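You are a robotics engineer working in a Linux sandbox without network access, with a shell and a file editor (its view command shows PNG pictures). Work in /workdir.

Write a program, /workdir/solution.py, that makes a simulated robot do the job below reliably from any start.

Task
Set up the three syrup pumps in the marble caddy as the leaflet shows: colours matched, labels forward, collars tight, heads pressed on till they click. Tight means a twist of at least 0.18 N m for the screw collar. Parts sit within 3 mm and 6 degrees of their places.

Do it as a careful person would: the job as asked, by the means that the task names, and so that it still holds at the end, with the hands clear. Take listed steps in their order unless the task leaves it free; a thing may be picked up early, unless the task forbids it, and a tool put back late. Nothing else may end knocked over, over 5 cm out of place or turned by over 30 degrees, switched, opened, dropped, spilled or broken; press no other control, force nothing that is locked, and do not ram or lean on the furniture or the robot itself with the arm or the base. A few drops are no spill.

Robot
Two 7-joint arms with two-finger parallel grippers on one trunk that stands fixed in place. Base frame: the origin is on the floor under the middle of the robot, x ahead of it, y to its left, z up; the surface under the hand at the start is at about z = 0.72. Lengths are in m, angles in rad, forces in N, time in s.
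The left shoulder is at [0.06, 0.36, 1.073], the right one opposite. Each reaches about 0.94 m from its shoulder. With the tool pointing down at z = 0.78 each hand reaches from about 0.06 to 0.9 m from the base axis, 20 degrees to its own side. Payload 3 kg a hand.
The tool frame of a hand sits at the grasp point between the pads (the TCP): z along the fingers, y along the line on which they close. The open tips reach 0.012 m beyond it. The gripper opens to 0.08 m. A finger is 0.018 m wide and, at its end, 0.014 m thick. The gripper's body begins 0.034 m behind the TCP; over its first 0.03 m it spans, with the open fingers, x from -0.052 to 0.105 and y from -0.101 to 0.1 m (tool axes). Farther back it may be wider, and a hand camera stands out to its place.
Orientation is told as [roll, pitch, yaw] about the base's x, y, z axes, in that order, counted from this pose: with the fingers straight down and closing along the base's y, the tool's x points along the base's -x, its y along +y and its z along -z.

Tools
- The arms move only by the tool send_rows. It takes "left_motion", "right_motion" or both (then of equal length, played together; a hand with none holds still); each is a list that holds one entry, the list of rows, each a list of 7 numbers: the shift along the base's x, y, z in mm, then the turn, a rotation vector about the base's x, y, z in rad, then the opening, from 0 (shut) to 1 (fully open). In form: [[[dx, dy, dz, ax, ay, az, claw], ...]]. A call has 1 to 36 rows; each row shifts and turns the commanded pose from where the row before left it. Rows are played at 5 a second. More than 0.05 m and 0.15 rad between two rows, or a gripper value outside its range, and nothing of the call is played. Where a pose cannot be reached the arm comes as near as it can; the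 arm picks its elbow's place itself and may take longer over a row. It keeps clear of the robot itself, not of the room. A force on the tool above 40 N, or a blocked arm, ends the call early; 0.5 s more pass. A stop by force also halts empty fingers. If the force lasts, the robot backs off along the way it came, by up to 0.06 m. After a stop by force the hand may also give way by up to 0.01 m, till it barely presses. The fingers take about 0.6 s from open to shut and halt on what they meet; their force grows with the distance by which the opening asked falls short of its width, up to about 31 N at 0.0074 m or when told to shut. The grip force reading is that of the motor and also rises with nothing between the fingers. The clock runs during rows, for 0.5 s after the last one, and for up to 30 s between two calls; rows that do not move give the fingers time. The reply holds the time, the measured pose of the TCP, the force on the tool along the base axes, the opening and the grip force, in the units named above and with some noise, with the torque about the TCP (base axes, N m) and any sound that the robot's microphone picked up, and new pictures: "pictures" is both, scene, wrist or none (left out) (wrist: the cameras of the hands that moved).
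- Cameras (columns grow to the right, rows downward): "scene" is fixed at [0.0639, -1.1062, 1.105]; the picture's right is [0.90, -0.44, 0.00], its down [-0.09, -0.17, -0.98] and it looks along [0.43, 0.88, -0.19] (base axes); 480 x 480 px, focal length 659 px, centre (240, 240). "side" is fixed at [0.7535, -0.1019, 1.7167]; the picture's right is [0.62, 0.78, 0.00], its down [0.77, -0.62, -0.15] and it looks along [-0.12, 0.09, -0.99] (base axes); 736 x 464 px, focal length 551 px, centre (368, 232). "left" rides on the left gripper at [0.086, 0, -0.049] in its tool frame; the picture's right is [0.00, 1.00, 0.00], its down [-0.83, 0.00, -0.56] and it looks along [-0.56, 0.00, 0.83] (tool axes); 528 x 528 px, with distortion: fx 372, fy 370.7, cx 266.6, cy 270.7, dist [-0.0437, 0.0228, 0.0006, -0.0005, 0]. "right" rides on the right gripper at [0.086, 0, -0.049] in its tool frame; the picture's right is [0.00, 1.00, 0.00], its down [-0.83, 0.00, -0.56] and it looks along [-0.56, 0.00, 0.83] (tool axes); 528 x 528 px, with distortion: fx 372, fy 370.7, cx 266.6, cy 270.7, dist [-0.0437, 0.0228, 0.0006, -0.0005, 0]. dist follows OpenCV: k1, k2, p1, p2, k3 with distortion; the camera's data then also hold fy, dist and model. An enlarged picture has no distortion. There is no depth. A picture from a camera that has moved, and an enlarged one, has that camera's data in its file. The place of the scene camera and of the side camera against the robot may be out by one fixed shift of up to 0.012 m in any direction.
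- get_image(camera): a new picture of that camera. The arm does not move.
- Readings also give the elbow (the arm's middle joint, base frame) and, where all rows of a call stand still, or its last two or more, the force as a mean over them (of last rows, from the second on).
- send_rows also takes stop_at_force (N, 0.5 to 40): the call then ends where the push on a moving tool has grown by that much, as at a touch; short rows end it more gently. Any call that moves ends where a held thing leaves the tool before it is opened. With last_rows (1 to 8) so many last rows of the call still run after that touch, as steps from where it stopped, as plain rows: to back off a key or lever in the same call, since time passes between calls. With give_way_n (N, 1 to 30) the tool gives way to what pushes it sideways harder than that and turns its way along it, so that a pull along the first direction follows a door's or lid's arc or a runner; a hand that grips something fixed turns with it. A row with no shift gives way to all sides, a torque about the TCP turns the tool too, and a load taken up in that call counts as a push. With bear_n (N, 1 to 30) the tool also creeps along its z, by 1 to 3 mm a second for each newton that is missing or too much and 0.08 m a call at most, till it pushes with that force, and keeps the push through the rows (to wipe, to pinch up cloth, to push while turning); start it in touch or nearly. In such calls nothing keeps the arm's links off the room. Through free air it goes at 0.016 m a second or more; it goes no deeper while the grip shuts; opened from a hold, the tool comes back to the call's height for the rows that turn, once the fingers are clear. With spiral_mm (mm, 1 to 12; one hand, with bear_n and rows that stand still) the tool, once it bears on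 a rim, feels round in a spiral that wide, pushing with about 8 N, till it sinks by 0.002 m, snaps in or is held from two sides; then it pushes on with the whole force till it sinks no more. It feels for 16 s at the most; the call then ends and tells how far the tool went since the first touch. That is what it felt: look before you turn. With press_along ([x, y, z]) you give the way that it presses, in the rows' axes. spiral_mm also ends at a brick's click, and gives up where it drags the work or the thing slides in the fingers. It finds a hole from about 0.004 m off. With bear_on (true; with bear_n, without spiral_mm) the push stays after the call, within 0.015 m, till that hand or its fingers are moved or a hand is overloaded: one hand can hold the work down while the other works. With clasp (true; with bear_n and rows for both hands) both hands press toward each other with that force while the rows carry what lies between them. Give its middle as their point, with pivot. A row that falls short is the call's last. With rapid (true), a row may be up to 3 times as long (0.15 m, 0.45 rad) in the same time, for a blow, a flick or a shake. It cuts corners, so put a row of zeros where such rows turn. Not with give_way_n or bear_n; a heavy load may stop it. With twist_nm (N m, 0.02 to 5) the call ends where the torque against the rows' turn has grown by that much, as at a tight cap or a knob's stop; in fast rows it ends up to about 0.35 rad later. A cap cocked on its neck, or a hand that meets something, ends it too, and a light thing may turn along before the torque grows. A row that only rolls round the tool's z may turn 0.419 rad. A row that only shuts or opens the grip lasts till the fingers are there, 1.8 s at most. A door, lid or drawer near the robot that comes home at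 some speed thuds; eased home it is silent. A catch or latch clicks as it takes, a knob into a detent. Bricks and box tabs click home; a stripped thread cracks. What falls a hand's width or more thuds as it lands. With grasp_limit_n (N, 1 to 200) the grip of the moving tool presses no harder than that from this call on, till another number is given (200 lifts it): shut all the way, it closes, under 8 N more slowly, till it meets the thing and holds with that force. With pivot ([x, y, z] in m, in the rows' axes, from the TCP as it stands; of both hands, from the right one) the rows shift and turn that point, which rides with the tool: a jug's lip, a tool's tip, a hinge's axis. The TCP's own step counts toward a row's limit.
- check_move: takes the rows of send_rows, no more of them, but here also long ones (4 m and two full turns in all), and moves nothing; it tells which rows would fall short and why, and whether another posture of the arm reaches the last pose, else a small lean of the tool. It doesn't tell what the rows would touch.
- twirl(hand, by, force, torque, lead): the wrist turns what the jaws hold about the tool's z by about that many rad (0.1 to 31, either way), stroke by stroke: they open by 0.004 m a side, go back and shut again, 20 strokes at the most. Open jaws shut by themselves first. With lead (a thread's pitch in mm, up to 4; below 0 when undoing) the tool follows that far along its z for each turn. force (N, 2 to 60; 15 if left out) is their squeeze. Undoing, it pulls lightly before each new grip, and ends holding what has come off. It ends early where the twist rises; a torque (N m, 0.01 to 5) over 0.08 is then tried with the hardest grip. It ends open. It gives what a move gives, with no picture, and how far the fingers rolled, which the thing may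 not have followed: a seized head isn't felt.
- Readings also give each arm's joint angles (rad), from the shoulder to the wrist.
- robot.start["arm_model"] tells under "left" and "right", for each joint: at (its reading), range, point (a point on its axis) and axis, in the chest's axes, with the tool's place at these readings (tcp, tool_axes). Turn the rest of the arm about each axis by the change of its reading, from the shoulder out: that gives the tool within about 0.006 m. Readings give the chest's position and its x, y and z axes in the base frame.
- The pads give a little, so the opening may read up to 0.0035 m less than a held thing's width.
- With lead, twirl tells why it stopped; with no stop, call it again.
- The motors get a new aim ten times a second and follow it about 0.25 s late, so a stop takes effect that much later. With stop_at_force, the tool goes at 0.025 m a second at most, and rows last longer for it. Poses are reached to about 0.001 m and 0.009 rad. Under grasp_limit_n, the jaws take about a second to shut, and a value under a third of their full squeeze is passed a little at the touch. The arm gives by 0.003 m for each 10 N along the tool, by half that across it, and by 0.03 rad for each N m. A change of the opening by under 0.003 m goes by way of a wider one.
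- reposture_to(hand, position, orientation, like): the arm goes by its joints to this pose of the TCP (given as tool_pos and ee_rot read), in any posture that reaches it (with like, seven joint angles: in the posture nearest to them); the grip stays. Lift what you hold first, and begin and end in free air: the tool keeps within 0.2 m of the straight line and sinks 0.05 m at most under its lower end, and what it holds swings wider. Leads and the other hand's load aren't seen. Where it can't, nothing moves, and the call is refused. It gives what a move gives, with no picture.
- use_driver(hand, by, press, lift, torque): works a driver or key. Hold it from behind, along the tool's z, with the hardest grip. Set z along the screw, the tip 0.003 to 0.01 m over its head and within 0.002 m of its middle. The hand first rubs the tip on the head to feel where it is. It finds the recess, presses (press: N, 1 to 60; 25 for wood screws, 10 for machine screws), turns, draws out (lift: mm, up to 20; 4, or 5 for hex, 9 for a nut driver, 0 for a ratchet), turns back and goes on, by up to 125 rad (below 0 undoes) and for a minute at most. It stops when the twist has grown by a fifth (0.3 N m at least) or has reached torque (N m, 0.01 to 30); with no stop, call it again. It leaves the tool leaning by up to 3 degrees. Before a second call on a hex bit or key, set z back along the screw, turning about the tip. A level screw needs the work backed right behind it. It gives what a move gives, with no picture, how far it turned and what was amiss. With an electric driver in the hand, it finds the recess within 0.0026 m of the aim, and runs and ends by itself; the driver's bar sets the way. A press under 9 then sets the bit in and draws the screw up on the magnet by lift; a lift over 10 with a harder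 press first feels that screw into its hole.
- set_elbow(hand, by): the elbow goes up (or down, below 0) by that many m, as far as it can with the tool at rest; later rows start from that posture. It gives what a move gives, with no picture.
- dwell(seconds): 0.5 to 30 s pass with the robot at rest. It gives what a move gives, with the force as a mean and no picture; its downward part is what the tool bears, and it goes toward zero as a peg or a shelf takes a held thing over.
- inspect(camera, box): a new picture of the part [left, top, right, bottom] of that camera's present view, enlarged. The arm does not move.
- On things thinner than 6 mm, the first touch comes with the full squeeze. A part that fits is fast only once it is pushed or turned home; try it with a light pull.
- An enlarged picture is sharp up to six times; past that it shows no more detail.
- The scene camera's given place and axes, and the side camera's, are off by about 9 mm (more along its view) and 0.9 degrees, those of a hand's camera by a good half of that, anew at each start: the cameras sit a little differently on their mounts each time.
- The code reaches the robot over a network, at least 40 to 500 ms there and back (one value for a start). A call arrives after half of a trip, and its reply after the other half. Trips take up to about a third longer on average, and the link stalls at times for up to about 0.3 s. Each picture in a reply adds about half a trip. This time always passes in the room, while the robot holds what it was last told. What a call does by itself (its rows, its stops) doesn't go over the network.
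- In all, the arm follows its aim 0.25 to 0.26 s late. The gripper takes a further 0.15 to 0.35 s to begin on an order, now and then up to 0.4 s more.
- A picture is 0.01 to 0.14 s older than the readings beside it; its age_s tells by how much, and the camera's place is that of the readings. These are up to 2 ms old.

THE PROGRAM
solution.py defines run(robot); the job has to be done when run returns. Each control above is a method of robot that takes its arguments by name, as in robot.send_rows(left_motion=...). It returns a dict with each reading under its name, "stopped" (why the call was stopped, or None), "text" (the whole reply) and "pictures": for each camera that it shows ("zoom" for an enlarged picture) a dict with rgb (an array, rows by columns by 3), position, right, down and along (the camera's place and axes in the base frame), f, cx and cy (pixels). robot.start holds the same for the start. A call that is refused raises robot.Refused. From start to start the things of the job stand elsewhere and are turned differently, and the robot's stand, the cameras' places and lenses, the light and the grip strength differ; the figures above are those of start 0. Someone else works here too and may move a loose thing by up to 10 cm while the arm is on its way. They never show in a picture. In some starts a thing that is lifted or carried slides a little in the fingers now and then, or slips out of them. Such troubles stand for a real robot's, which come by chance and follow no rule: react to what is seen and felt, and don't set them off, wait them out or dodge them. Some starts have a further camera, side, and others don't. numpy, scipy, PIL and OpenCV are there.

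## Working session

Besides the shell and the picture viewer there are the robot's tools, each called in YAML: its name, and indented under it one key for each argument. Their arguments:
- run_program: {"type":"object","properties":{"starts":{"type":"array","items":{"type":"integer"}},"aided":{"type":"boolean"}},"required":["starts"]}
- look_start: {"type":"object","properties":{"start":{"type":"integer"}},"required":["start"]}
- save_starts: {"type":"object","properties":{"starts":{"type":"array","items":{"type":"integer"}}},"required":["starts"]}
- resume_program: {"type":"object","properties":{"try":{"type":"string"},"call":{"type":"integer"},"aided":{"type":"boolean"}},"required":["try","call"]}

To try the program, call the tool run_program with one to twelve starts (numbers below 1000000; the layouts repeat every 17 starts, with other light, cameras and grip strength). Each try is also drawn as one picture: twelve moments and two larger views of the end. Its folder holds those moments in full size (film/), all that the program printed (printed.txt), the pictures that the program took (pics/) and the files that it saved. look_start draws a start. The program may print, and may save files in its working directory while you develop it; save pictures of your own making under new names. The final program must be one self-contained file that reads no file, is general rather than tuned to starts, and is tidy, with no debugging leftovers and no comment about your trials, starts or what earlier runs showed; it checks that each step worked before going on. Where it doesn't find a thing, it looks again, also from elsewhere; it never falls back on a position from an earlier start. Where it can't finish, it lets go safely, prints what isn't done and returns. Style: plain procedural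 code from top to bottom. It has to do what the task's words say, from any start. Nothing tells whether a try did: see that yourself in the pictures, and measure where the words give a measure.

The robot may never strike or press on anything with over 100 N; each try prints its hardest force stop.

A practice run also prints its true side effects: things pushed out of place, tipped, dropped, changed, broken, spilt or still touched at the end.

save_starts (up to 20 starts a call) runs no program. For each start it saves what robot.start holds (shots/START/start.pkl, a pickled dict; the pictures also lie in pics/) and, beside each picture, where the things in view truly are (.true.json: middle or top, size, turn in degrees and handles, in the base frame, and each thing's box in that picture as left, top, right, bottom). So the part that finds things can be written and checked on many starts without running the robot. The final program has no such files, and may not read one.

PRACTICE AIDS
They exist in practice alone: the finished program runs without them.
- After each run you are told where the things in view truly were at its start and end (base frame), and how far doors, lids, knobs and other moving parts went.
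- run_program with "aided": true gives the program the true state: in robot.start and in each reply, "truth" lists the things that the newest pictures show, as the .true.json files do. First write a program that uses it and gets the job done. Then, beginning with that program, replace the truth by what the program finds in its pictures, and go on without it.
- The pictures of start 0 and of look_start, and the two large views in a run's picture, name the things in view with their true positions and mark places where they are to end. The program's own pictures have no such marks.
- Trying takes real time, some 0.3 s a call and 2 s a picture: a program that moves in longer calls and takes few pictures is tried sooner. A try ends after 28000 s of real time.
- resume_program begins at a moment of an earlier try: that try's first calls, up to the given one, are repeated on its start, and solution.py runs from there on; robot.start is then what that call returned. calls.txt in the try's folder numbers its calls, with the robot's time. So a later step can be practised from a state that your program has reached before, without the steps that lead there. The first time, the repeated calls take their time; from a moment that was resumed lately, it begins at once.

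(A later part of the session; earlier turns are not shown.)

```bash
cd /workdir && cat src/d_plan.py
```

```text
STEPS = ("bottle", "ring", "pump", "collar", "head")
FLAVOURS = ("chocolate", "caramel", "vanilla")
# The width and height of each grip, and the ledge that the fingertips stay above.
# For tight spots there are "rim", a ring taken off its middle, and "spout", a head taken lengthwise.
GRIPS = {"bottle": (0.025, 0.118, 0.100), "ring": (0.038, 0.0, 0.0), "rim": (0.038, 0.0, 0.0), "pump": (0.014, 0.129, 0.114),
         "collar": (0.035, 0.018, 0.0), "head": (0.026, 0.021, 0.0), "spout": (0.051, 0.021, 0.0), FALLEN: (0.014, 0.014, 0.0)}
HEIGHT = {"caddy": 0.034, "bottle": 0.128, "ring": 0.009, "pump": 0.146, "collar": 0.019, "head": 0.024, FALLEN: 0.025}
# The heights of a part's foot over the table: where it enters its place, where the fit gets narrow, at rest, and when done.
ENTRY = {"bottle": 0.034, "ring": 0.138, "pump": 0.138, "collar": 0.172, "head": 0.172}
NARROW = dict(ENTRY, pump=0.058, collar=0.141)
REST = {"bottle": 0.010, "ring": 0.110, "pump": 0.026, "collar": 0.1303, "head": 0.163}
DONE = dict(REST, collar=0.1238, head=0.158)
SUPPORT = {"ring": "bottle", "pump": "bottle", "collar": "pump", "head": "collar"}
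AWKWARD, CRAMPED = 2.5, 40
FACING = ("bottle", "head")
FASTENED = ("collar", "head")
JAW_ROOM = 0.016
SLIDE = 0.024
MAP_CORNER, MAP_CELL, MAP_SHAPE = (0.0, -0.9), 0.002, (700, 900)
MARGINS = ((-0.002, np.inf), (0.0015, CRAMPED), (0.005, 4.0), (0.010, 1.5), (0.018, 0.5))
YAWS = np.radians(np.arange(0, 360, 5))
PITCHES = np.arange(-6, 7) / 10


def box_points(xs, ys, zs):
    """Points on the sides of a box in the tool's frame and on its end toward the fingertips."""
    points = patch(*(np.linspace(low, high, math.ceil((high - low) / step) + 1)
                     for (low, high), step in zip((xs, ys, zs), (0.0065, 0.0065, 0.02))))
    return points[np.isin(points[:, 0], xs) | np.isin(points[:, 1], ys) | (points[:, 2] == zs[1])]


HAND_BODY = np.vstack([box_points((-0.023, 0.023), (-0.102, 0.102), (-0.054, -0.034)),
                       box_points((-0.032, 0.032), (-0.102, 0.102), (-0.1, -0.054)),
                       box_points((-0.053, -0.03), (-0.02, 0.02), (-0.09, -0.041)),
                       box_points((0.03, 0.07), (-0.008, 0.008), (-0.1, -0.066)),
                       box_points((0.07, 0.111), (-0.016, 0.016), (-0.08, -0.038))]
                      + [circle(z, 45)[::3, :3] / 1000 for z in (-100, -125, -150)])
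FINGER = np.vstack([box_points((-0.0095, 0.0095), (0, 0.015), (-0.008, 0.012)),
                    box_points((-0.011, 0.011), (0, 0.026), (-0.034, -0.012))])
BOWL = np.vstack([circle(-50 * math.cos(angle), 50 * math.sin(angle))[::4, :3] for angle in np.arange(0.1, 1.6, 0.24)]) / 50


def cells(points):
    return tuple(np.clip((points[..., i] - MAP_CORNER[i]) / MAP_CELL + 0.5, 0, MAP_SHAPE[i] - 1).astype(np.int32) for i in (0, 1))


def height_map(things, clutter=True):
    top = np.zeros(MAP_SHAPE, np.float32)
    if clutter:
        np.maximum.at(top, cells(S["clutter"]), S["clutter"][:, 2])
        top = cv2.dilate(top, np.ones((3, 3), np.uint8))
    for thing in things:
        for points in solids(thing):
            outline = cv2.convexHull(np.column_stack(cells(points)[::-1]))
            top = np.maximum(top, cv2.fillConvexPoly(np.zeros_like(top), outline, float(points[:, 2].max())))
    return top


def widened(top, by):
    return cv2.dilate(top, cv2.getStructuringElement(cv2.MORPH_ELLIPSE, (2 * round(by / MAP_CELL) + 1,) * 2))


def obstacles(things):
    top = height_map(things)
    return [widened(top, margin + 0.002) + margin for margin, _ in MARGINS]


def others(*left_out):
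    return [thing for thing in S["things"] if not any(thing is other for other in left_out + (S["held"],))]


def wrist_centres(hand, positions, axes):
    end = positions - WRIST_LENGTH * axes[:, :, 2]
    out = end - shoulder(hand)
    out -= axes[:, :, 2] * (out * axes[:, :, 2]).sum(1)[:, None]
    return end, end - 0.088 * out / np.linalg.norm(out, axis=1)[:, None]


def carried(points, positions, axes):
    return np.float32(positions)[:, None] + np.float32(points) @ np.float32(axes).transpose(0, 2, 1)


def arm_points(hand, positions, axes, opening):
    """Points on the fingers, and on the hand, the wrist and the forearm, for each pose."""
    end, wrist = wrist_centres(hand, positions, axes)
    length = np.linalg.norm(wrist - shoulder(hand), axis=1)[:, None]
    span = (wrist - shoulder(hand)) / length
    rise, toward = UP - span * span[:, 2:], np.minimum((UPPER_ARM ** 2 - FOREARM ** 2 + length ** 2) / (2 * length), UPPER_ARM)
    elbow = shoulder(hand) + span * toward + rise / np.linalg.norm(rise, axis=1)[:, None] * np.sqrt(UPPER_ARM ** 2 - toward ** 2)
    inward = -SIDE[hand] * np.cross(end - wrist, axes[:, :, 2]) / 0.088
    balls = ([(end, 0.048), ((end + wrist) / 2, 0.05)] + [(wrist + shift * inward, 0.054) for shift in (-0.01, 0.035, 0.08)]
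             + [(wrist + share * (elbow - wrist) + shift * inward, radius)
                for share, shift, radius in ((0.12, 0.09, 0.042), (0.25, 0.085, 0.04), (0.4, 0.06, 0.045), (0.55, 0.01, 0.06))])
    fingers = np.vstack([(FINGER + [0, opening / 2, 0]) * [1, side, 1] for side in (-1, 1)])
    body = [carried(HAND_BODY, positions, axes)] + [np.float32(middle)[:, None] + np.float32(radius * BOWL) for middle, radius in balls]
    return carried(fingers, positions, axes), np.concatenate(body, axis=1)


def reach_costs(hand, positions, axes, yaws, up_to):
    """How awkward each pose is for the arm's reach and the wrist's range, also when raised to a height."""
    end, wrist = wrist_centres(hand, positions, axes)
    raised = wrist_centres(hand, np.c_[positions[:, :2], np.maximum(positions[:, 2], up_to)], axes)[1]
    stretch = np.maximum(*(np.linalg.norm(point - shoulder(hand), axis=1) for point in (wrist, raised)))
    twist = abs(wrap(yaws - bearing(hand, end) + SIDE[hand] * np.pi / 4))
    costs = (np.maximum(stretch - 0.66, 0) / 0.035) ** 2 + (np.maximum(twist - 2, 0) / 0.6) ** 2 + 0.03 * twist
    costs += (np.maximum(-SIDE[hand] * end[:, 1] - 0.1, 0) / 0.08) ** 2
    return np.where((stretch > 0.706) | (stretch < 0.28) | (twist > 2.65), np.inf, costs)


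def pose_costs(hand, positions, pitches, yaws, opening, maps, up_to=0.0):
    """How awkward each pose is for the arm and by its nearness to things; infinite where it can't be."""
    axes = Rotation.from_euler("xyz", np.c_[0 * yaws, pitches, yaws]).as_matrix() @ TOOL_DOWN
    costs = reach_costs(hand, positions, axes, yaws, up_to)
    live = np.isfinite(costs)
    fingers, body = arm_points(hand, positions[live], axes[live], opening)
    points = np.concatenate([fingers, body], axis=1)
    rows, columns = cells(points)
    poses, spots = np.nonzero(points[..., 2] < maps[-1][rows, columns])
    nearness = np.zeros(len(points))
    for top, (_, penalty) in zip(maps[::-1], MARGINS[::-1]):
        nearness[poses[points[poses, spots, 2] < top[rows[poses, spots], columns[poses, spots]]]] = penalty
    nearness[body[..., 2].min(1, initial=9) < S["table"] + 0.008] = np.inf
    costs[live] += nearness
    return costs


def grip_height(grip, pitch):
    _, height, ledge = GRIPS[grip]
    return np.maximum(height, ledge + 0.012 * np.cos(pitch) + 0.009 * abs(np.sin(pitch)) + 0.0015)


def grip_spot(thing, grip, pitch, yaw):
    """The point under the grasp point; a head is taken off its middle where the pads' edges would meet its spout."""
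    spout, ahead = -thing["R"][:, 1], np.stack([np.cos(yaw), np.sin(yaw), 0 * yaw], -1)
    if grip == "head":
        slant = (ahead @ spout)[..., None]
        return thing["p"] - ahead * np.sign(slant) * np.interp(abs(slant), (0.5, 0.78), (0.0055, 0))
    if grip == "rim":
        return thing["p"] + ahead * np.sign(pitch)[..., None] * 0.005
    return thing["p"] + spout * (0.0125 if grip == "spout" else 0)


def grips(thing):
    return {"ring": ("ring", "rim"), "head": ("head", "spout")}.get(thing["kind"], (thing["kind"],))


def name(thing):
    pocket = thing["pocket"]
    colour = thing["colour"] if pocket is None else S["colours"][pocket]
    return "a " + thing["kind"] if colour is None else "the %s %s" % (FLAVOURS[colour], thing["kind"])


def loose(*kinds):
    return [thing for thing in S["things"] if thing["kind"] in kinds and thing["pocket"] is None]


def placed(kind, pocket):
    return next((thing for thing in S["things"] if thing["kind"] == kind and thing["pocket"] == pocket), None)


def empty_pockets(kind):
    return [pocket for pocket in range(3) if not placed(kind, pocket)]


def outside(pocket):
    return [thing for thing in others() if thing["pocket"] != pocket]


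def support(kind, pocket):
    return placed(SUPPORT[kind], pocket) if kind in SUPPORT else S["caddy"]


def pocket_middle(pocket):
    return S["caddy"]["p"] + S["caddy"]["R"][:, 0] * POCKETS[pocket] / 1000


def over(kind, pocket, height):
    """The point on the axis of a part's place at a height over the table."""
    below = support(kind, pocket)
    middle = pocket_middle(pocket) if below is None or below is S["caddy"] else below["p"]
    return np.r_[middle[:2], S["table"] + height]


def finished_stacks(kinds):
    return [{"kind": kind, "p": over(kind, pocket, DONE[kind]), "R": S["caddy"]["R"], "pocket": pocket}
            for kind in kinds for pocket in range(3)]


def site_costs(grip, foot, things, turn=0.0, lean=0.0):
    """The costs of holding a part at a place, by hand, pitch (with the lean added) and yaw (with the turn added)."""
    pitches, yaws = (grid.ravel() for grid in np.meshgrid(PITCHES + lean, YAWS + turn, indexing="ij"))
    positions = np.resize(foot, (len(yaws), 3)) + UP * grip_height(grip, pitches)[:, None]
    maps = obstacles(things)
    costs = [pose_costs(hand, positions, pitches, yaws, GRIPS[grip][0] + JAW_ROOM, maps, S["table"] + 0.3)
             + (pitches / 0.45) ** 2 for hand in HANDS]
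    return np.reshape(costs, (2, len(PITCHES), len(YAWS)))


def grip_costs(thing, grip):
    """Prefers the plain grips, and keeps the fingers off a head's spout or square on its tip."""
    along = abs(np.cos(YAWS - heading(thing["R"])))
    return {"head": np.where(along > 0.84, np.inf, 4 * np.maximum(along - 0.5, 0)),
            "spout": np.where(along < 0.97, np.inf, 2), "rim": 4}.get(grip, 0)


def pick_costs(thing, grip, things):
    spots = grip_spot(thing, grip, *np.meshgrid(PITCHES, YAWS, indexing="ij"))
    return site_costs(grip, spots, [other for other in things if other is not thing]) + grip_costs(thing, grip)


def easiest_pick(thing, things):
    cost = np.inf
    for grip in grips(thing):
        if cost > 1:
            cost = min(cost, pick_costs(thing, grip, things).min())
    return cost


def seat_costs(thing, pocket):
    """The costs of fitting a part, by hand, pitch and the yaw at which it is taken, and the turn on the way."""
    kind = thing["kind"]
    turn = heading(S["caddy"]["R"]) - heading(thing["R"]) if kind in FACING else 0.0
    around = [other for other in outside(pocket) if other is not thing]
    return site_costs(kind, over(kind, pocket, REST[kind] if kind == "collar" else DONE[kind]), around, turn) + (PITCHES[:, None] / 0.3) ** 2


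def direct_plan(thing, pocket, picks, seats):
    """The best way to take a part and fit it in one go."""
    facing = thing["kind"] in FACING
    total = picks + (seats if facing else seats.min(2, keepdims=True))
    total[HANDS.index(S["hand"] or "right")] -= 0.4
    h, i, j = np.unravel_index(total.argmin(), total.shape)
    return {"cost": total[h, i, j], "hand": HANDS[h], "pitch": PITCHES[i], "grip": thing["kind"], "pick_yaw": YAWS[j],
            "place_yaw": None if facing else YAWS[seats[h, i].argmin()], "pocket": pocket}


def free_spots(thing):
    """A few open spots on the table, among the things of the job, that both hands reach well; each with its cost."""
    top = height_map(others(thing) + finished_stacks(STEPS))
    low, tall = (cv2.distanceTransform((top < S["table"] + height).astype(np.uint8), cv2.DIST_L2, 5) * MAP_CELL
                 for height in (0.004, 0.045))
    (x_low, y_low), (x_high, y_high) = S["extent"]
    spots = patch(np.arange(min(x_low, 0.41), x_high, 0.01), np.arange(y_low + 0.03, y_high - 0.03, 0.01), [S["table"]])
    far = np.maximum(*(np.linalg.norm((spots - shoulder(hand))[:, :2], axis=1) for hand in HANDS))
    costs = (50 * np.maximum(0.075 - low[cells(spots)], 0) + 15 * np.maximum(0.15 - tall[cells(spots)], 0)
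             + 15 * np.maximum(far - 0.7, 0) + 0.5 * np.linalg.norm(spots - thing["p"], axis=1))
    if thing["kind"] == "bottle":
        costs += 12 * np.maximum(0.13 - low[cells(spots)], 0) + 4 * (spots[:, 0] - spots[0, 0])
    costs[low[cells(spots)] < 0.045] = np.inf
    chosen = []
    for _ in range(3):
        chosen.append((spots[costs.argmin()], costs.min()))
        costs[np.linalg.norm(spots - chosen[-1][0], axis=1) < 0.09] = np.inf
    return chosen


def aside_plan(thing, seats):
    """The best way to set a part down on a free spot, turned so that it can go on to its place from there."""
    kind, plans = thing["kind"], []
    picks = {grip: pick_costs(thing, grip, others()) for grip in grips(thing)}
    for spot, spot_cost in free_spots(thing):
        there = {grip: site_costs(grip, spot, others(thing)) for grip in picks}
        for grip, steps in itertools.product(picks, range(0, len(YAWS), 2)):
            first = picks[grip] + np.roll(there[grip], -steps, axis=2)
            second = (np.roll(there[kind], -steps, axis=2) + grip_costs(thing, kind) + seats if kind in FACING
                      else there[kind].min(2) + seats.min(2))
            h, i, j = np.unravel_index(first.argmin(), first.shape)
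            plans.append({"cost": first.min() + min(second.min(), 20) + spot_cost + 0.05 * abs(wrap(YAWS[steps])), "hand": HANDS[h],
                          "pitch": PITCHES[i], "grip": grip, "pick_yaw": YAWS[j], "place_yaw": YAWS[j] + YAWS[steps], "spot": spot})
    return min(plans, key=lambda plan: plan["cost"])


def blocker(thing):
    """The loose thing that is most in the way of taking this one, if any is."""
    near = [other for other in loose("bottle", "ring", "collar", "head") if other is not thing and other["moves"] < 2
            and np.linalg.norm(other["p"] - thing["p"]) < (0.3 if other["kind"] == "bottle" else 0.07)
            and easiest_pick(other, others()) < np.inf]
    if easiest_pick(thing, others(*near)) + 0.5 >= easiest_pick(thing, others()):
        return None
    return min(near, key=lambda other: min(easiest_pick(thing, others(other)), 50) + np.linalg.norm(other["p"] - thing["p"]))


def next_to_clear():
    """A loose thing that has to be set aside now, because the growing stacks would put a part out of reach."""
    fixed = [thing for thing in S["things"] if thing["pocket"] is not None] + loose("caddy", "pump")
    for thing in loose("ring", "collar", "head"):
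        step = STEPS.index(thing["kind"])
        later = easiest_pick(thing, loose("caddy", *STEPS[step:]) + finished_stacks(STEPS[:step + 1]))
        if later > AWKWARD and thing["moves"] < 2:
            fair = max(AWKWARD, easiest_pick(thing, fixed) + 1)
            if later > fair:
                now = easiest_pick(thing, others())
                chosen = (blocker(thing) if now > fair else None) or (thing if now < later else None)
                if chosen:
                    return chosen
    return None


def fallen_plan(pump):
    """The best way to take a fallen pump with the hand leaning one way, and to fit it with the hand leaning the other."""
    yaw, plans = heading(pump["R"]) + np.pi / 2, []
    picks = site_costs(FALLEN, pump["p"], others(pump), yaw)[..., :1] + np.where(PITCHES < 0.15, np.inf, 0)[:, None]
    for pocket in empty_pockets("pump"):
        total = picks + site_costs("pump", over("pump", pocket, DONE["pump"]), others(pump), lean=-math.acos(LYING[2, 2]))
        h, i, j = np.unravel_index(total.argmin(), total.shape)
        plans.append({"cost": total.min(), "hand": HANDS[h], "pitch": PITCHES[i], "grip": FALLEN, "pick_yaw": yaw,
                      "place_yaw": YAWS[j], "pocket": pocket})
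    return pump, min(plans, key=lambda plan: plan["cost"])


def standing_plan(kind):
    """The part of this kind that goes next, and how: first to the place that is hardest to get at."""
    parts, pockets = loose(kind), empty_pockets(kind)
    picks = [pick_costs(part, kind, others()) for part in parts]
    seats = {(i, pocket): seat_costs(part, pocket) for i, part in enumerate(parts) for pocket in pockets
             if part["colour"] in (None, S["colours"][pocket])}
    plans = {(i, pocket): direct_plan(parts[i], pocket, picks[i], costs) for (i, pocket), costs in seats.items()}
    pairings = [list(enumerate(order)) for order in itertools.permutations(pockets) if all(pair in plans for pair in enumerate(order))]
    pairs = min(pairings, key=lambda pairing: sum(min(plans[pair]["cost"], 20) for pair in pairing))
    i, pocket = max(pairs, key=lambda pair: min(seats[pair].min(), 20) - min(picks[pair[0]].min(), 30))
    part, plan = parts[i], plans[i, pocket]
    if plan["cost"] > AWKWARD and kind != "pump" and part["moves"] < 3:
        aside = aside_plan(part, seats[i, pocket])
        plan = aside if aside["cost"] + 1 < plan["cost"] else plan
    return part, plan


def next_transfer(kind):
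    """The next part to move for this step, and how; where there is no room, what is in the way goes aside."""
    part, plan = fallen_plan(loose(FALLEN)[0]) if kind == "pump" and loose(FALLEN) else standing_plan(kind)
    in_the_way = plan["cost"] > CRAMPED - 1 and blocker(part)
    return (in_the_way, aside_plan(in_the_way, seat_costs(in_the_way, 1))) if in_the_way else (part, plan)


def best_stroke(collar):
    """The hand, its pitch and the widest span of yaws through which it can screw this collar."""
    costs = site_costs("collar", over("collar", collar["pocket"], DONE["collar"]), outside(collar["pocket"]))
    options = []
    for (h, hand), (i, pitch), limit in itertools.product(enumerate(HANDS), enumerate(PITCHES), (AWKWARD, 7)):
        yaws = unwind(hand, collar["p"], YAWS)
        for free, group in itertools.groupby(np.argsort(yaws), lambda j: costs[h, i, j] < limit):
            span = yaws[list(group)]
            if free and len(span) > 3:
                middle, half = span.mean(), min(np.ptp(span) / 2 - 0.03, 1.15)
                merit = 2 * half - 3 * abs(pitch) - limit / 4 + 0.6 * (hand == S["hand"])
                options.append((merit, hand, pitch, middle + half, middle - half))
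    if not options:
        raise Trouble("there is no room to turn " + name(collar))
    return max(options)[1:]


def clear_height(hand, position, angles):
    """The lowest height at which the hand and its load can go over to a pose."""
    start, start_angles = tool(hand)
    load = (np.vstack(solids(S["held"])) - UP * SLIDE / 2 - start) @ matrix(start_angles) @ TOOL_DOWN if S["held"] else np.zeros((1, 3))
    top = np.maximum(widened(height_map(others()), 0.02), S["table"] + 0.017) + 0.018
    z = max(position[2], S["table"] + HEIGHT["bottle"] + 0.027)
    for _ in range(3):
        points, turns = route(np.r_[start[:2], z], start_angles, np.r_[position[:2], z], angles)
        axes = turns.as_matrix() @ TOOL_DOWN
        swept = np.concatenate(arm_points(hand, points, axes, 0.08 * max(S["claw"][hand], 0.5)) + (carried(load, points, axes),), axis=1)
        z += max((top[cells(swept)] - swept[..., 2]).max(), 0)
    return max(min(z, S["table"] + 0.45), position[2])


def wound_up(hand, limit):
    """Tells whether the upper arm or the forearm has rolled away from the posture with the elbow on top."""
    joints = S["reply"][hand + "_joint angles"]
    return max(abs(joints[2]), abs(joints[4]) / 2) > limit


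def straighten(hand, position, angles):
    """Brings the elbow back on top, high up on the way to a pose."""
    high, away = S["table"] + 0.38, float(bearing(hand, position))
    rise(hand, max(high - tool(hand)[0][2], 0), rest=0)
    try:
        call("reposture_to", hand=hand, position=[*(shoulder(hand) + 0.56 * spin(away)[:, 0])[:2].tolist(), float(high)],
             orientation=[0, float(angles[1]) / 2, float(wrap(angles[2]))],
             like=[-SIDE[hand] * away, 0.2, 0, 1.8, 0, 1.2, SIDE[hand] * (float(angles[2]) - away)])
    except S["robot"].Refused as refusal:
        print(refusal)
    note("  straighten", S["reply"][hand + "_joint angles"], S["reply"]["stopped"])


def go_over(hand, position, angles):
    """Goes up and over to above a pose; tells whether the hand got there."""
    z = clear_height(hand, position, angles)
    if z > tool(hand)[0][2] + 0.002:
        rise(hand, z - tool(hand)[0][2], rest=0)
    move(hand, np.r_[position[:2], z], angles, rest=1)
    now, now_angles = tool(hand)
    return np.linalg.norm((now - position)[:2]) < 0.01 and abs(now_angles - angles).max() < 0.06


def travel(hand, position, angles, **options):
    """Goes up, over and, feeling its way, down to a pose; the other hand makes way first."""
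    if S["hand"] not in (hand, None):
        park()
    S["hand"] = hand
    position, angles = np.array(position, float), np.array(angles, float)
    if not S["held"] and wound_up(hand, 0.7):
        straighten(hand, position, angles)
    if not go_over(hand, position, angles) or (not S["held"] and wound_up(hand, 1.2)):
        note("  over", tool(hand), S["reply"][hand + "_joint angles"])
        straighten(hand, position, angles)
        if not go_over(hand, position, angles):
            raise Trouble("the %s hand can't reach its place" % hand)
    reply = move(hand, position, angles, stop_at_force=5, **options)
    note("  travel", hand, position, angles, "miss", (tool(hand)[0] - position) * 1000, tool(hand)[1] - angles, reply[hand + "_joint angles"])
    return reply


def park():
    hand, (x, y, z) = S["hand"], PARK
    if hand:
        go_over(hand, np.array([x, y * SIDE[hand], z]), np.zeros(3))
        S["hand"] = None
```

```bash
cd /workdir && cat src/e_stock.py
```

```text
AREA = (0.24, 1.0, -0.55, 0.5)
RACK_FLOOR = 0.008
FOUND = {"caddy": 0.6, "bottle": 0.62, "pump": 0.74, "collar": 0.92, "ring": 0.68, "head": 0.7, FALLEN: 0.85}
PRESENT = 0.45


def survey():
    """Takes a pair of pictures at each station with each hand; the stations are shifted from one survey to the next."""
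    views, (ahead, aside, turn) = [], STATION_SHIFTS[S["surveys"] % len(STATION_SHIFTS)]
    S["surveys"] += 1
    for hand in HANDS:
        S["claw"][hand] = 1.0
        for (x, y, z, pitch, yaw), shift in itertools.product(STATIONS, (-0.015, 0.015)):
            angles = np.array([0, pitch, -SIDE[hand] * (yaw + turn)])
            position = np.array([x + ahead, (y + aside) * SIDE[hand], z]) + matrix(angles)[:, 1] * shift
            go = move if S["hand"] == hand else travel
            views.append(make_view(hand, go(hand, position, angles, rest=3, pictures="wrist")))
    return views


def clear_views(thing, views):
    """The views without what stands between the camera and this thing."""
    def hides(other, view):
        if other["kind"] == "caddy" or (other["pocket"] is not None and other["pocket"] == thing["pocket"]):
            return False
        nearer = np.linalg.norm((other["p"] - view["p"])[:2]) < np.linalg.norm((thing["p"] - view["p"])[:2])
        return nearer or thing["kind"] == "caddy"
    return [masked(view, [other for other in others(thing) if hides(other, view)]) for view in views]


def refit(thing, views, reach, lift=0.0):
    """Fits an upright thing anew, within about this reach sideways and this lift; gives its pose and score."""
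    model, views = model_of(thing, views), clear_views(thing, views)
    turn = 0 if model is MOUTH else {"caddy": 6, "bottle": 20, "head": 35, FALLEN: 12}.get(thing["kind"], 0) * reach
    fits = [fit(model, thing["p"], spin(heading(thing["R"])), views, [reach * share, reach * share, lift, 0, 0, turn]) for share in (0.4, 1)]
    return max(fits, key=lambda found: found[2])


def confirm(thing, views, reach):
    """Brings a thing's pose up to date from close views."""
    position, axes, score = refit(thing, views, reach)
    last = match(model_of(thing, views), position, axes, clear_views(thing, views[-1:]))
    note("  confirm", name(thing), "%.2f %.2f" % (score, last), position, "shift", (position - thing["p"]) * 1000, "%.1f" % np.degrees(wrap(heading(axes) - heading(thing["R"]))), keep=(thing["kind"], position, axes, views[-1]))
    if min(score, last) < PRESENT:
        raise Trouble(name(thing) + " isn't where it was")
    thing.update(p=position, R=axes)


def new_thing(kind, position, axes, pocket=None):
    return {"kind": kind, "p": position, "R": axes, "pocket": pocket, "colour": None, "moves": 0, "fast": False}


def find(kind, number, views):
    """Adds the likeliest things of a kind that stand where nothing known does; gives how many are still missing."""
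    def vacant(position):
        return height_map(S["things"], clutter=False)[cells(position)] == 0

    z, fits = S["table"] + (RACK_FLOOR if kind == "pump" else 0), []
    for position, axes, _ in candidates(kind, views, z, AREA, 3 if kind == "caddy" else 10):
        if vacant(position):
            position, axes, score = refit(new_thing(kind, position, axes), views, 0.003, 0.001)
            fits.append((score, new_thing(kind, np.r_[position[:2], z], axes)))
    note("  find", kind, np.array(sorted((score for score, _ in fits), reverse=True)))
    for score, thing in sorted(fits, key=lambda pair: -pair[0]):
        if score > FOUND[kind] and len(loose(kind)) < number and vacant(thing["p"]):
            S["things"].append(thing)
    return number - len(loose(kind))


def find_in_place(kind, views):
    """Adds a dropped part that has fallen into an empty place; tells whether there is one."""
    for pocket in empty_pockets(kind):
        thing = new_thing(kind, over(kind, pocket, REST[kind]), S["caddy"]["R"], pocket)
        note("  in place", kind, pocket, "%.2f" % refit(thing, views, 0.002, 0.001)[2])
        if support(kind, pocket) and refit(thing, views, 0.002, 0.001)[2] > FOUND[kind]:
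            S["things"].append(thing)
            return True
    return False


def middle_of(values, otherwise):
    values = values[np.isfinite(values)]
    return np.median(values) if len(values) else otherwise


def shade(inside, around):
    """How light and warm a colour is against its surroundings, and how far its hue is from yellow toward red."""
    if np.isnan(inside).all():
        raise Trouble("a colour is not to be seen")
    red, green, blue = inside.T
    return (middle_of(red - blue, 0) + 2 * middle_of(red - around[:, 0], 0),
            math.atan2(middle_of(red - green, 0), middle_of(green - blue, 0)))


def ring_shade(ring, views):
    views = clear_views(ring, views)
    return shade(*(tints(circle(z, radius)[:, :3], UP, ring["p"], ring["R"], views) for z, radius in ((9, 16.5), (0, 30))))


def sort_colours(shades, colours):
    """Shares out the colours: chocolate is the darkest, and of the others vanilla is the yellower."""
    left, result = list(range(len(shades))), [1] * len(shades)
    note("  shades", np.array(shades).ravel())
    for colour, measure in ((0, 0), (2, 1)):
        if colour in colours:
            chosen = min(left, key=lambda i: shades[i][measure])
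            result[chosen] = colour
            left.remove(chosen)
    return result


def pocket_colours(views):
    caddy = S["caddy"]
    views, strip = clear_views(caddy, views), np.linspace(-18, 18, 7)
    return sort_colours([shade(*(tints(patch(x + strip, [y], [34]), UP, caddy["p"], caddy["R"], views) for y in (-33, 33)))
                         for x in POCKETS], range(3))


def view_from(point, outward):
    """Takes a picture of a point from above and from the given side."""
    position = np.r_[(point + 0.05 * outward)[:2], S["table"] + 0.22]
    pitches, yaws = (grid.ravel() for grid in np.meshgrid(PITCHES, YAWS))
    axes = Rotation.from_euler("xyz", np.c_[0 * yaws, pitches, yaws]).as_matrix() @ TOOL_DOWN
    sight = position + axes @ CAMERA_PLACE - point
    sight /= np.linalg.norm(sight, axis=1)[:, None]
    awkward = (pitches / 0.4) ** 2 - 12 * sight @ outward + 30 * (1 + (sight * (axes @ CAMERA_AXIS)).sum(1))
    maps = obstacles(others())
    costs = np.array([pose_costs(hand, position + 0 * sight, pitches, yaws, 0.08, maps) + awkward + (hand != S["hand"]) for hand in HANDS])
    h, best = np.unravel_index(costs.argmin(), costs.shape)
    if costs.min() == np.inf:
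        return []
    hand = HANDS[h]
    return [make_view(hand, travel(hand, position, [0, pitches[best], unwind(hand, position, yaws[best])], rest=3, pictures="wrist"))]


def label_tints(bottle, face, views):
    """The colours of a face where a label has its lower white, its upper white and its coloured band."""
    return [tints(patch(np.linspace(-15, 15, 7), [-23.2], heights), [0, -1, 0], bottle["p"], bottle["R"] @ spin(face * np.pi / 2), views)
            for heights in ([44, 47, 53], [64, 65, 66], [71, 72, 73])]


def label_signs(bottle, views):
    """For each face, from the front on, the step in blue from white to band; nan where it isn't seen."""
    faces = [label_tints(bottle, face, views) for face in range(4)]
    return np.array([middle_of((white - band - 0.4 * np.maximum(low - white, 0))[:, 2], np.nan) for low, white, band in faces])


def read_label(bottle, views):
    """Makes the face with the label the bottle's front, looking at doubtful faces from close by; gives the band's shade."""
    views = clear_views(bottle, views)
    signs = np.nan_to_num(label_signs(bottle, views), nan=0.1)
    for face in np.argsort(-signs):
        note("  label", signs)
        second, best = np.sort(signs)[-2:]
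        if best > 0.27 and best - second > 0.2:
            break
        outward = -(bottle["R"] @ spin(face * np.pi / 2))[:, 1]
        close = clear_views(bottle, view_from(bottle["p"] + UP * 0.065 + outward * 0.023, outward))
        new_signs = label_signs(bottle, close)
        signs, views = np.where(np.isfinite(new_signs), new_signs, signs), views + close
    bottle["R"] = bottle["R"] @ spin(signs.argmax() * np.pi / 2)
    low, _, band = label_tints(bottle, 0, views)
    red, green, blue = (band - low).T
    return middle_of(red, -0.35), math.atan2(middle_of(red - green, 0.1), middle_of(green - blue, 0.3))


def check_stacks(stacked, old_caddy, views):
    """Takes the parts already fitted along with the caddy, and forgets those that are no longer on their stack."""
    turn = S["caddy"]["R"] @ old_caddy["R"].T
    shifted = np.linalg.norm(S["caddy"]["p"] - old_caddy["p"]) + 0.1 * abs(heading(turn)) > 0.003
    for thing in stacked:
        if shifted:
            thing.update(p=S["caddy"]["p"] + turn @ (thing["p"] - old_caddy["p"]), R=turn @ thing["R"])
    S["things"] += stacked
    for pocket in range(3):
        for thing in filter(None, [placed(kind, pocket) for kind in STEPS[::-1]]):
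            score = refit(thing, views, 0.002, 0.002)[2]
            note("  stack", name(thing), "%.2f" % score)
            if score > PRESENT:
                break
            S["things"] = others(thing)


def find_parts(views):
    stacked, old_caddy = [thing for thing in S["things"] if thing["pocket"] is not None], S["caddy"]
    S["things"] = []
    if find("caddy", 1, views[::2]):
        raise Trouble("the caddy is not to be seen")
    S["caddy"] = S["things"][0]
    if stacked and S["caddy"]["R"][:, 0] @ old_caddy["R"][:, 0] < 0:
        S["caddy"]["R"] = S["caddy"]["R"] @ spin(np.pi)
    if S["extent"] is None:
        S["table"] = refit(S["caddy"], views, 0.001, 0.002)[0][2]
        S["caddy"]["p"][2] = S["table"]
        S["colours"] = pocket_colours(views)
    check_stacks(stacked, old_caddy or S["caddy"], views[::2])
    for kind in ("bottle", "pump", "collar", "ring", "head"):
        missing = len(empty_pockets(kind)) and find(kind, len(empty_pockets(kind)), views[::2])
        if missing and kind == "pump":
            missing = find(FALLEN, missing, views[::2])
        if missing > 1 or (missing and not find_in_place(kind, views[::2])):
            raise Trouble("a %s is not to be seen" % kind)


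def take_stock():
    """Looks the table over from many sides and finds the caddy, every part and whatever else stands about."""
    views = survey()
    if S["extent"] is None:
        calibrate(views)
    known = {"things": S["things"], "caddy": S["caddy"]}
    try:
        find_parts(views)
    except Trouble:
        S.update(known)
        raise
    points, top = raised_points(views, S["table"]), height_map(S["things"], clutter=False)
    fringe = np.where(widened(top, 0.03)[cells(points)] > 0, S["table"] + 0.025, 0)
    S["clutter"] = points[points[:, 2] > np.maximum(widened(top, 0.016)[cells(points)] + 0.012, fringe)]
    if S["extent"] is None:
        places = np.array([thing["p"][:2] for thing in S["things"]])
        S["extent"] = places.min(0), places.max(0)
    for kind, measure in (("ring", ring_shade), ("bottle", read_label)):
        shades = [measure(thing, views) for thing in loose(kind)]
        for thing, colour in zip(loose(kind), sort_colours(shades, [S["colours"][pocket] for pocket in empty_pockets(kind)])):
            thing["colour"] = colour
    note("stock", "table %.4f" % S["table"], S["colours"], *("\n   %s %s %.0f" % (name(thing), thing["p"] * 1000, np.degrees(heading(thing["R"]))) for thing in S["things"]))
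```

```bash
cd /workdir && cat src/f_job.py
```

```text
ROUNDS = 6
FULL_GRIP = 200
PITCH_OF_THREAD = 0.003
TWIST = 0.25
LIFT = {"pump": 0.11}
SLEEVES = ("ring", "collar", "head")
DOWNWARD = [0, 0, -1]


def shut_on(hand, thing, grip, force=FULL_GRIP):
    width = set_jaws(hand, 0, grasp_limit_n=force)
    note("  shut", width, S["reply"][hand + "_grasp_force"])
    if not -0.0045 < width - GRIPS[grip][0] < 0.003:
        set_jaws(hand, GRIPS[grip][0] + JAW_ROOM)
        raise Trouble("the fingers didn't close on " + name(thing))


def note_hold(hand, position, axes):
    """Keeps how the held part sits: its foot from the grasp point, the pitch at which it is upright, and its turn."""
    point, angles = tool(hand)
    local = matrix(angles).T @ axes
    pitch = -math.atan2(local[0, 2], local[2, 2])
    S["hold"].update(offset=matrix(angles).T @ (position - point), pitch=pitch, turn=heading(matrix([0, pitch, 0]) @ local))


def carry(hand):
    """Brings the held part's pose up to date from the hand's."""
    (point, angles), hold = tool(hand), S["hold"]
    S["held"].update(p=point + matrix(angles) @ hold["offset"], R=matrix(angles) @ matrix([0, -hold["pitch"], 0]) @ spin(hold["turn"]))
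    return S["held"]["p"]


def holding(hand, foot, yaw):
    """The hand's pose that has the held part upright with its foot at a point."""
    angles = np.array([0, S["hold"]["pitch"], unwind(hand, foot, yaw)])
    return foot - matrix(angles) @ S["hold"]["offset"], angles


def check_hold(hand, view):
    """Makes sure that the part is still in the fingers and sees whether it has slid down in them; gives how well it shows."""
    thing = S["held"]
    if view["width"] < GRIPS[S["hold"]["grip"]][0] - 0.006:
        raise Trouble(name(thing) + " has slipped out of the fingers")
    model, foot = LIFTED_PUMP if thing["kind"] == "pump" else MODELS[thing["kind"]], carry(hand)
    slides, across = np.arange(-0.008, SLIDE, 0.0005), view["tool"][1][:, 1]
    scores = np.array([max(match(model, foot - UP * slide + across * side, thing["R"], [view]) for side in (-0.0004, 0, 0.0004))
                       for slide in slides])
    firm = scores[abs(slides) < 0.0011].max()
    note("  hold %.1f %.2f %.2f" % (slides[scores.argmax()] * 1000, scores.max(), firm), view["width"], keep=(thing["kind"], foot - UP * slides[scores.argmax()], thing["R"], view))
    if scores.max() > max(1.2 * firm, PRESENT):
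        note("  SLID")
        S["hold"]["offset"] -= matrix(tool(hand)[1]).T @ UP * slides[scores.argmax()]
        carry(hand)
    return scores.max()


def hover(hand, foot, yaw, go):
    """Brings the held part to a point, makes sure that it sits in the fingers as it should and gives the view."""
    options = {"stop_at_force": 5} if go is move else {}
    view = make_view(hand, go(hand, *holding(hand, foot, yaw), rest=3, pictures="wrist", **options))
    if check_hold(hand, view) < 0.35:
        raise Trouble(name(S["held"]) + " has shifted in the fingers")
    return view


def take(thing, plan):
    """Looks at a part from close by and takes it; False if it stands so differently that the plan no longer fits."""
    hand, grip, kind = plan["hand"], plan["grip"], thing["kind"]
    pitch, yaw = plan["pitch"], unwind(hand, thing["p"], plan["pick_yaw"])
    angles, height, was, was_heading = np.array([0, pitch, yaw]), grip_height(grip, pitch), thing["p"], heading(thing["R"])
    S["claw"][hand] = (GRIPS[grip][0] + JAW_ROOM) / 0.08
    above = grip_spot(thing, grip, pitch, yaw) + UP * (height + 0.085)
    views = [make_view(hand, travel(hand, above, angles, rest=3, pictures="wrist"))]
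    confirm(thing, views, 0.004)
    if np.linalg.norm(thing["p"] - was) > 0.004 or abs(wrap(heading(thing["R"]) - was_heading)) > 0.06:
        return False
    above = grip_spot(thing, grip, pitch, yaw) + UP * (HEIGHT[kind] + 0.017 + 0.009 * abs(pitch))
    views.append(make_view(hand, move(hand, above, angles, rest=3, stop_at_force=4, pictures="wrist")))
    confirm(thing, views, 0.0015)
    point = grip_spot(thing, grip, pitch, yaw) + UP * height
    if lower(hand, point + UP * 0.002, angles, 3, 0.008):
        raise Trouble("the fingers met something beside " + name(thing))
    settle(hand, point, angles, 0.0006)
    note("  down", (tool(hand)[0] - point) * 1000, S["reply"][hand + "_force"])
    shut_on(hand, thing, grip, 10 if grip == "spout" else FULL_GRIP)
    S.update(held=thing, hold={"grip": grip, "origin": (point, angles)})
    off_middle = (thing["p"] - point) @ spin(yaw)[:, 1]
    if kind == FALLEN:
        thing.update(kind="pump", p=thing["p"] + thing["R"] @ LYING_TIP / 1000, R=thing["R"] @ LYING)
    note_hold(hand, thing["p"], thing["R"])
    S["hold"]["offset"][1] = off_middle
    rise(hand, LIFT.get(kind, 0.02), rest=1, stop_at_force=10)
    carry(hand)
    return True


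def let_go(hand):
    """Opens the fingers, draws them off upward and gives a view of the part that is left."""
    thing = S["held"]
    if thing:
        carry(hand)
        thing["R"] = spin(heading(thing["R"]))
    set_jaws(hand, S["reply"][hand + "_gripper_width"] + JAW_ROOM)
    S["held"] = None
    return [make_view(hand, rise(hand, 0.055, rest=3, stop_at_force=6, pictures="wrist"))]


def set_down(hand, foot, yaw):
    thing = S["held"]
    travel(hand, *holding(hand, foot + UP * 0.02, yaw))
    check_hold(hand, look(hand))
    lower(hand, *holding(hand, foot - UP * 0.006, yaw), 3.5, 0.008)
    note("  set down", (carry(hand) - foot) * 1000)
    views = let_go(hand)
    thing["p"][2] = foot[2]
    confirm(thing, views, 0.004)


def aim(hand, pocket, yaw):
    """Holds the part over its place and measures that from two heights; gives the yaw at which the part faces forward."""
    thing, views = S["held"], []
    kind = thing["kind"]
    below = support(kind, pocket)
    for gap, go in ((0.04, travel), (0.011, move)):
        yaw = heading(S["caddy"]["R"]) - S["hold"]["turn"] if kind in FACING else yaw
        view = masked(hover(hand, over(kind, pocket, ENTRY[kind] + gap), yaw, go), [thing])
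        note("  shown", len(edge_pixels(model_of(below, [view]), below["p"], below["R"], view)[0]))
        if len(edge_pixels(model_of(below, [view]), below["p"], below["R"], view)[0]) > 35:
            views.append(view)
            confirm(below, views, 0.002)
    return heading(S["caddy"]["R"]) - S["hold"]["turn"] if kind in FACING else yaw


def descend(hand, pocket, yaw, shift):
    """Lowers the held part along the axis of its place, slowly where the fit gets narrow, till it meets something."""
    kind = S["held"]["kind"]
    for height, step in ((NARROW[kind] + 0.004, 0.018), (REST[kind] - 0.006, 0.003)):
        position, angles = holding(hand, over(kind, pocket, height) + shift, yaw)
        settle(hand, np.r_[position[:2], tool(hand)[0][2]], angles, 0.0004)
        if lower(hand, position, angles, 3.5, step):
            return


def is_seated(hand):
    note("  left %.1f" % ((carry(hand)[2] - S["table"] - REST[S["held"]["kind"]]) * 1000))
    return carry(hand)[2] < S["table"] + REST[S["held"]["kind"]] + 0.0025


def feel_edge(hand):
    """Presses the held part on what it has met; gives the way from its axis to the spot where it touches."""
    readings = [send(hand, STILL * 3, bear_n=7, press_along=DOWNWARD, bear_on=True)] + [call("dwell", seconds=0.5) for _ in range(3)]
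    force, torque = (np.mean([reading[hand + key] for reading in readings], 0) for key in ("_force", "_ft_torque"))
    torque -= np.cross(carry(hand) - tool(hand)[0], force)
    way = np.cross(UP, torque)
    note("  edge", way / 7 * 1000, force)
    return way / (np.linalg.norm(way) + 1e-6)


def insert(hand, pocket, yaw):
    """Lowers the held part into its place; where it lands on an edge it steps off that edge, or backs out and looks again."""
    thing = S["held"]
    kind = thing["kind"]
    for _ in range(3):
        yaw, shift = aim(hand, pocket, yaw), np.zeros(3)
        for _ in range(7):
            descend(hand, pocket, yaw, shift)
            note("  insert", shift[:2] * 1000, (carry(hand) - over(kind, pocket, 0))[:2] * 1000)
            if is_seated(hand):
                return
            check_hold(hand, look(hand))
            if is_seated(hand):
                return
            shift += feel_edge(hand) * (0.0007 if kind in SLEEVES else -0.001)
            if is_seated(hand):
                return
            point, angles = tool(hand)
            settle(hand, point + UP * 0.002, angles, 0.0007)
            note("  lifted", (tool(hand)[0] - point) * 1000, S["reply"][hand + "_force"])
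        rise(hand, S["table"] + ENTRY[kind] + 0.02 - carry(hand)[2], rest=1, stop_at_force=15)
    raise Trouble(name(thing) + " doesn't go into its place")


def swivel(hand, angle, step, lead=0.0, **options):
    """Turns the hand about the upright through its grasp point, rising by the lead for each turn."""
    count = max(math.ceil(abs(angle) / step), 1)
    return send(hand, [[0, 0, 1000 * lead * angle / (2 * np.pi) / count, 0, 0, angle / count]] * count, **options)


def reach_round(hand, thing, angles):
    """Brings the open fingers down round a fitted part."""
    kind = thing["kind"]
    S["claw"][hand] = (GRIPS[kind][0] + JAW_ROOM) / 0.08
    point = thing["p"] + UP * grip_height(kind, angles[1])
    confirm(thing, [make_view(hand, travel(hand, point + UP * 0.06, angles, rest=3, pictures="wrist"))], 0.002)
    point = thing["p"] + UP * grip_height(kind, angles[1])
    if lower(hand, point, angles, 4, 0.015):
        raise Trouble("the fingers met something beside " + name(thing))
    settle(hand, point, angles, 0.0008)


def tighten(collar):
    """Screws a collar down stroke by stroke, till a slow stroke with a fresh grip meets the twist asked."""
    hand, pitch, first, last = best_stroke(collar)
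    note(" tighten", hand, pitch, first, last)
    reach_round(hand, collar, np.array([0, pitch, first]))
    turned, tight = 0.0, 0
    while tight < 2:
        if turned > 24:
            raise Trouble(name(collar) + " doesn't get tight")
        shut_on(hand, collar, "collar")
        yaw = tool(hand)[1][2]
        if tight:
            stop = swivel(hand, max(last - yaw, -0.8), 0.03, twist_nm=TWIST)["stopped"]
        else:
            stop = swivel(hand, last - yaw, 0.12, PITCH_OF_THREAD, twist_nm=TWIST)["stopped"]
        point, angles = tool(hand)
        turned += yaw - angles[2]
        note("  stroke %.2f" % turned, stop, (point - collar["p"]) * 1000, S["reply"][hand + "_force"], S["reply"][hand + "_ft_torque"])
        if stop and "torque" not in stop:
            raise Trouble("the hand met something while turning " + name(collar))
        tight = tight + 1 if stop else 0
        collar["p"] = np.r_[(collar["p"] + point)[:2] / 2, max(collar["p"][2] - PITCH_OF_THREAD * (yaw - angles[2]) / (2 * np.pi),
                                                                S["table"] + DONE["collar"])]
        if tight < 2:
            set_jaws(hand, GRIPS["collar"][0] + 0.012)
            swivel(hand, first - angles[2], 0.14)
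            settle(hand, collar["p"] + UP * grip_height("collar", pitch), np.array([0, pitch, first]), 0.0008)
    see_seated(collar, let_go(hand))


def see_seated(thing, views):
    """Makes sure by its height that a collar or a head is right down."""
    kind = thing["kind"]
    thing["p"][2] = S["table"] + DONE[kind]
    position, _, score = refit(thing, views, 0.001, 0.003)
    note("  seated", "%.2f" % score, (position - thing["p"]) * 1000)
    if score < PRESENT or position[2] > thing["p"][2] + 0.003:
        thing["p"][2] = S["table"] + REST[kind]
        raise Trouble(name(thing) + " isn't right down")
    confirm(thing, views, 0.0015)


def press(hand):
    """Presses the gripped head down, harder and harder, till it clicks."""
    for force in (17, 23, 30):
        heard = str(send(hand, STILL * 8, bear_n=force, press_along=DOWNWARD).get("heard"))
        note("  press", force, heard, "z %.1f" % ((tool(hand)[0][2] - S["table"]) * 1000), S["reply"][hand + "_force"])
        if "snap" in heard or "click" in heard:
            break
    send(hand, STILL * 4, bear_n=2, press_along=DOWNWARD)


def askew(head):
    return wrap(heading(head["R"]) - heading(S["caddy"]["R"]))


def press_on(head):
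    """Takes a head that sits on its stem square to its spout, turns the spout to the front and presses the head home."""
    costs = site_costs("head", head["p"], outside(head["pocket"])) + 6 * np.cos(YAWS - heading(head["R"])) ** 2
    costs[HANDS.index(S["hand"] or "right")] -= 1
    h, i, j = np.unravel_index(costs.argmin(), costs.shape)
    if costs.min() == np.inf:
        raise Trouble("there is no room to press " + name(head))
    hand = HANDS[h]
    for limit in np.radians((3, 4, 5.5)):
        reach_round(hand, head, np.array([0, PITCHES[i], unwind(hand, head["p"], YAWS[j])]))
        shut_on(hand, head, "head")
        yaw = tool(hand)[1][2]
        swivel(hand, -askew(head), 0.03, twist_nm=0.12)
        head["R"] = spin(tool(hand)[1][2] - yaw) @ head["R"]
        note("  turned %.1f" % np.degrees(tool(hand)[1][2] - yaw), S["reply"]["stopped"])
        if head["p"][2] > S["table"] + DONE["head"] + 0.002:
            press(hand)
        see_seated(head, let_go(hand))
        note("  askew %.1f" % np.degrees(askew(head)))
        if abs(askew(head)) < limit:
            return
    raise Trouble(name(head) + " doesn't face forward")


def fit_part(hand, pocket, yaw):
    thing = S["held"]
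    kind = thing["kind"]
    insert(hand, pocket, yaw)
    thing["pocket"] = pocket
    views = let_go(hand)
    thing["p"][2] = S["table"] + REST[kind]
    confirm(thing, views, 0.002)
    note("  placed", (thing["p"] - over(kind, pocket, 0))[:2] * 1000, "%.1f" % np.degrees(askew(thing)))


def transfer(thing, plan):
    note("transfer", name(thing), thing["p"], {key: np.round(value, 2).tolist() if isinstance(value, (float, np.ndarray)) else value for key, value in plan.items()})
    if plan["cost"] == np.inf:
        raise Trouble("there is no room to take " + name(thing))
    if take(thing, plan):
        if "spot" in plan:
            thing["moves"] += 1
            set_down(plan["hand"], plan["spot"], plan["place_yaw"])
        else:
            fit_part(plan["hand"], plan["pocket"], plan["place_yaw"])


def is_done(kind, pocket):
    return placed(kind, pocket) and (kind not in FASTENED or placed(kind, pocket)["fast"])


def do_job():
    take_stock()
    for _ in range(15):
        thing = next_to_clear()
        if not thing:
            break
        transfer(thing, aside_plan(thing, seat_costs(thing, 1)))
    for kind in STEPS:
        for _ in range(20):
            for pocket in range(3):
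                if placed(kind, pocket) and not is_done(kind, pocket):
                    (tighten if kind == "collar" else press_on)(placed(kind, pocket))
                    placed(kind, pocket)["fast"] = True
            if not empty_pockets(kind):
                break
            transfer(*next_transfer(kind))


def still_holding():
    return S["held"] and look(S["hand"])["width"] > GRIPS[S["hold"]["grip"]][0] - 0.006


def put_back():
    if still_holding():
        hand, (point, angles) = S["hand"], S["hold"]["origin"]
        carry(hand)
        travel(hand, point + UP * (LIFT.get(S["hold"]["grip"], 0.02) + SLIDE), angles)
        lower(hand, point, angles, 3.5, 0.008)


def put_aside():
    if still_holding():
        carry(S["hand"])
        set_down(S["hand"], free_spots(S["held"])[0][0], tool(S["hand"])[1][2])


def withdraw():
    """Lets go and lifts the hand clear."""
    hand, S["held"] = S["hand"], None
    if hand:
        if S["claw"][hand] == 0:
            set_jaws(hand, S["reply"][hand + "_gripper_width"] + JAW_ROOM)
        rise(hand, max(S["table"] + 0.25 - tool(hand)[0][2], 0.01))


def attempt(step):
    """Runs a step; tells whether it went through."""
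    try:
        step()
    except (Trouble, S["robot"].Refused) as trouble:
        print(trouble)
        note("TROUBLE", trouble)
        return False
    return True


def run(robot):
    S.update(robot=robot, reply=robot.start, claw=dict.fromkeys(HANDS, 1.0), hand="left", held=None, hold=None,
             mount=dict.fromkeys(HANDS, np.zeros(6)), table=0.72, things=[], caddy=None, colours=None,
             clutter=np.zeros((0, 3)), extent=None, surveys=0)
    for _ in range(ROUNDS):
        if attempt(do_job):
            break
        if not attempt(put_back):
            attempt(put_aside)
        attempt(withdraw)
    attempt(park)
    for kind, pocket in itertools.product(STEPS, range(3)):
        if not is_done(kind, pocket):
            print("not done: the %s in pocket %d" % (kind, pocket + 1))
```

```bash
cd /workdir && cat tmp/x1.py && echo ------- && cat tmp/t9.py && ls runs | tail -20
```

```text
def drop_part(thing, rng):
    kind = thing["kind"]
    picks = pick_costs(thing, kind, others()) + (PITCHES[:, None] / 0.3) ** 2
    h, i, j = np.unravel_index(picks.argmin(), picks.shape)
    if picks.min() > 6:
        return
    plan = {"hand": HANDS[h], "pitch": PITCHES[i], "grip": kind, "pick_yaw": YAWS[j]}
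    if not (take(thing, plan) or take(thing, plan)):
        return
    hand = HANDS[h]
    spot = free_spots(dict(thing, kind="ring", p=np.array([0.5, 0, 0.72])))[0][0]
    height = rng.uniform(0.09, 0.22)
    way = spin(rng.uniform(0, 6.28))[:, 0]
    speed = rng.choice([0.0, 0.012, 0.025])
    position, angles = holding(hand, spot + UP * height - way * speed * 5, bearing(hand, spot))
    travel(hand, position, angles)
    width = S["reply"][hand + "_gripper_width"]
    S["claw"][hand] = (width + 0.006) / 0.08
    reply = call("send_rows", **{hand + "_motion": [[[*(way * speed * 1000).tolist(), 0, 0, 0, 0.0 if n < 1 else S["claw"][hand]] for n in range(7)]]}, pictures="none")
    note("DROP", name(thing), spot, height, speed, reply["stopped"], reply.get("heard"))
    call("dwell", seconds=2.0)
    S["held"] = None
    thing.update(p=spot, R=np.eye(3), kind="bottle" if kind == "pump" else "head")


def do_job():
    take_stock()
    rng = np.random.default_rng(int(S["reply"]["t"] * 100))
    for thing in loose("collar", "head", "ring") + loose("pump"):
        try:
            drop_part(thing, rng)
        except Trouble as trouble:
            note("TROUBLE", trouble)
            recover()
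    views = survey()
    pickle.dump(([{k: v for k, v in view.items() if k not in ("log", "field")} for view in views], {k: v for k, v in S.items() if k not in ("robot", "reply")}), open("views.pkl", "wb"))
-------
from lib import *
def world(l):
    T=true_things(l); S.update(table=0.72,held=None,colours=[0,1,2])
    S['things']=[dict(kind=q['kind'],p=q['p'],R=spin(q['yaw']),colour=q['colour'],pocket=None,moves=0) for q in T]
    S['caddy']=[t for t in S['things'] if t['kind']=='caddy'][0]
    P=np.load(SETS[l]+'/cloud.npy'); top=height_map(S['things'],False)
    S['clutter']=P[P[:,2]>np.maximum(widened(top,0.016)[cells(P)]+0.012,np.where(widened(top,0.03)[cells(P)]>0,0.745,0))]
    xy=np.array([t['p'][:2] for t in S['things']]); S['extent']=(xy.min(0),xy.max(0))
def apply(t,pl):
    o=' %.1f'%pl['cost']+('%s%+d'%(pl['hand'][0],round(pl['pitch']*10)) if pl['pitch'] else '')
    if 'spot' in pl:
        t.update(p=pl['spot'],R=spin(pl['place_yaw']-pl['pick_yaw'])@t['R'],moves=t['moves']+1); return ' <%s%s @%.2f,%.2f>'%(pl['grip'][0],o,*pl['spot'][:2])
    t.update(p=over(t['kind'],pl['pocket'],DONE[t['kind']]),R=S['caddy']['R'],pocket=pl['pocket']); return o
def simulate():
    out=''
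    while (t:=next_to_clear()): out+=apply(t,aside_plan(t,seat_costs(t,1)))
    for kind in STEPS:
        out+=' |'+kind[0].upper()
        while loose(kind): out+=apply(*next_transfer(kind))
    return out
if __name__=='__main__':
  for l in map(int,sys.argv[1:]):
    world(l); t0=time.time(); out=simulate()
    print(l,'%ds'%(time.time()-t0),out,flush=True)
027_start15
027_start5
027_start8
028_start55
029_start0
029_start15
029_start5
029_start8
030_start58
030_start60
030_start63
030_start64
030_start69
030_start71
030_start72
031_start12
031_start14
031_start15
031_start16
031_start8
```

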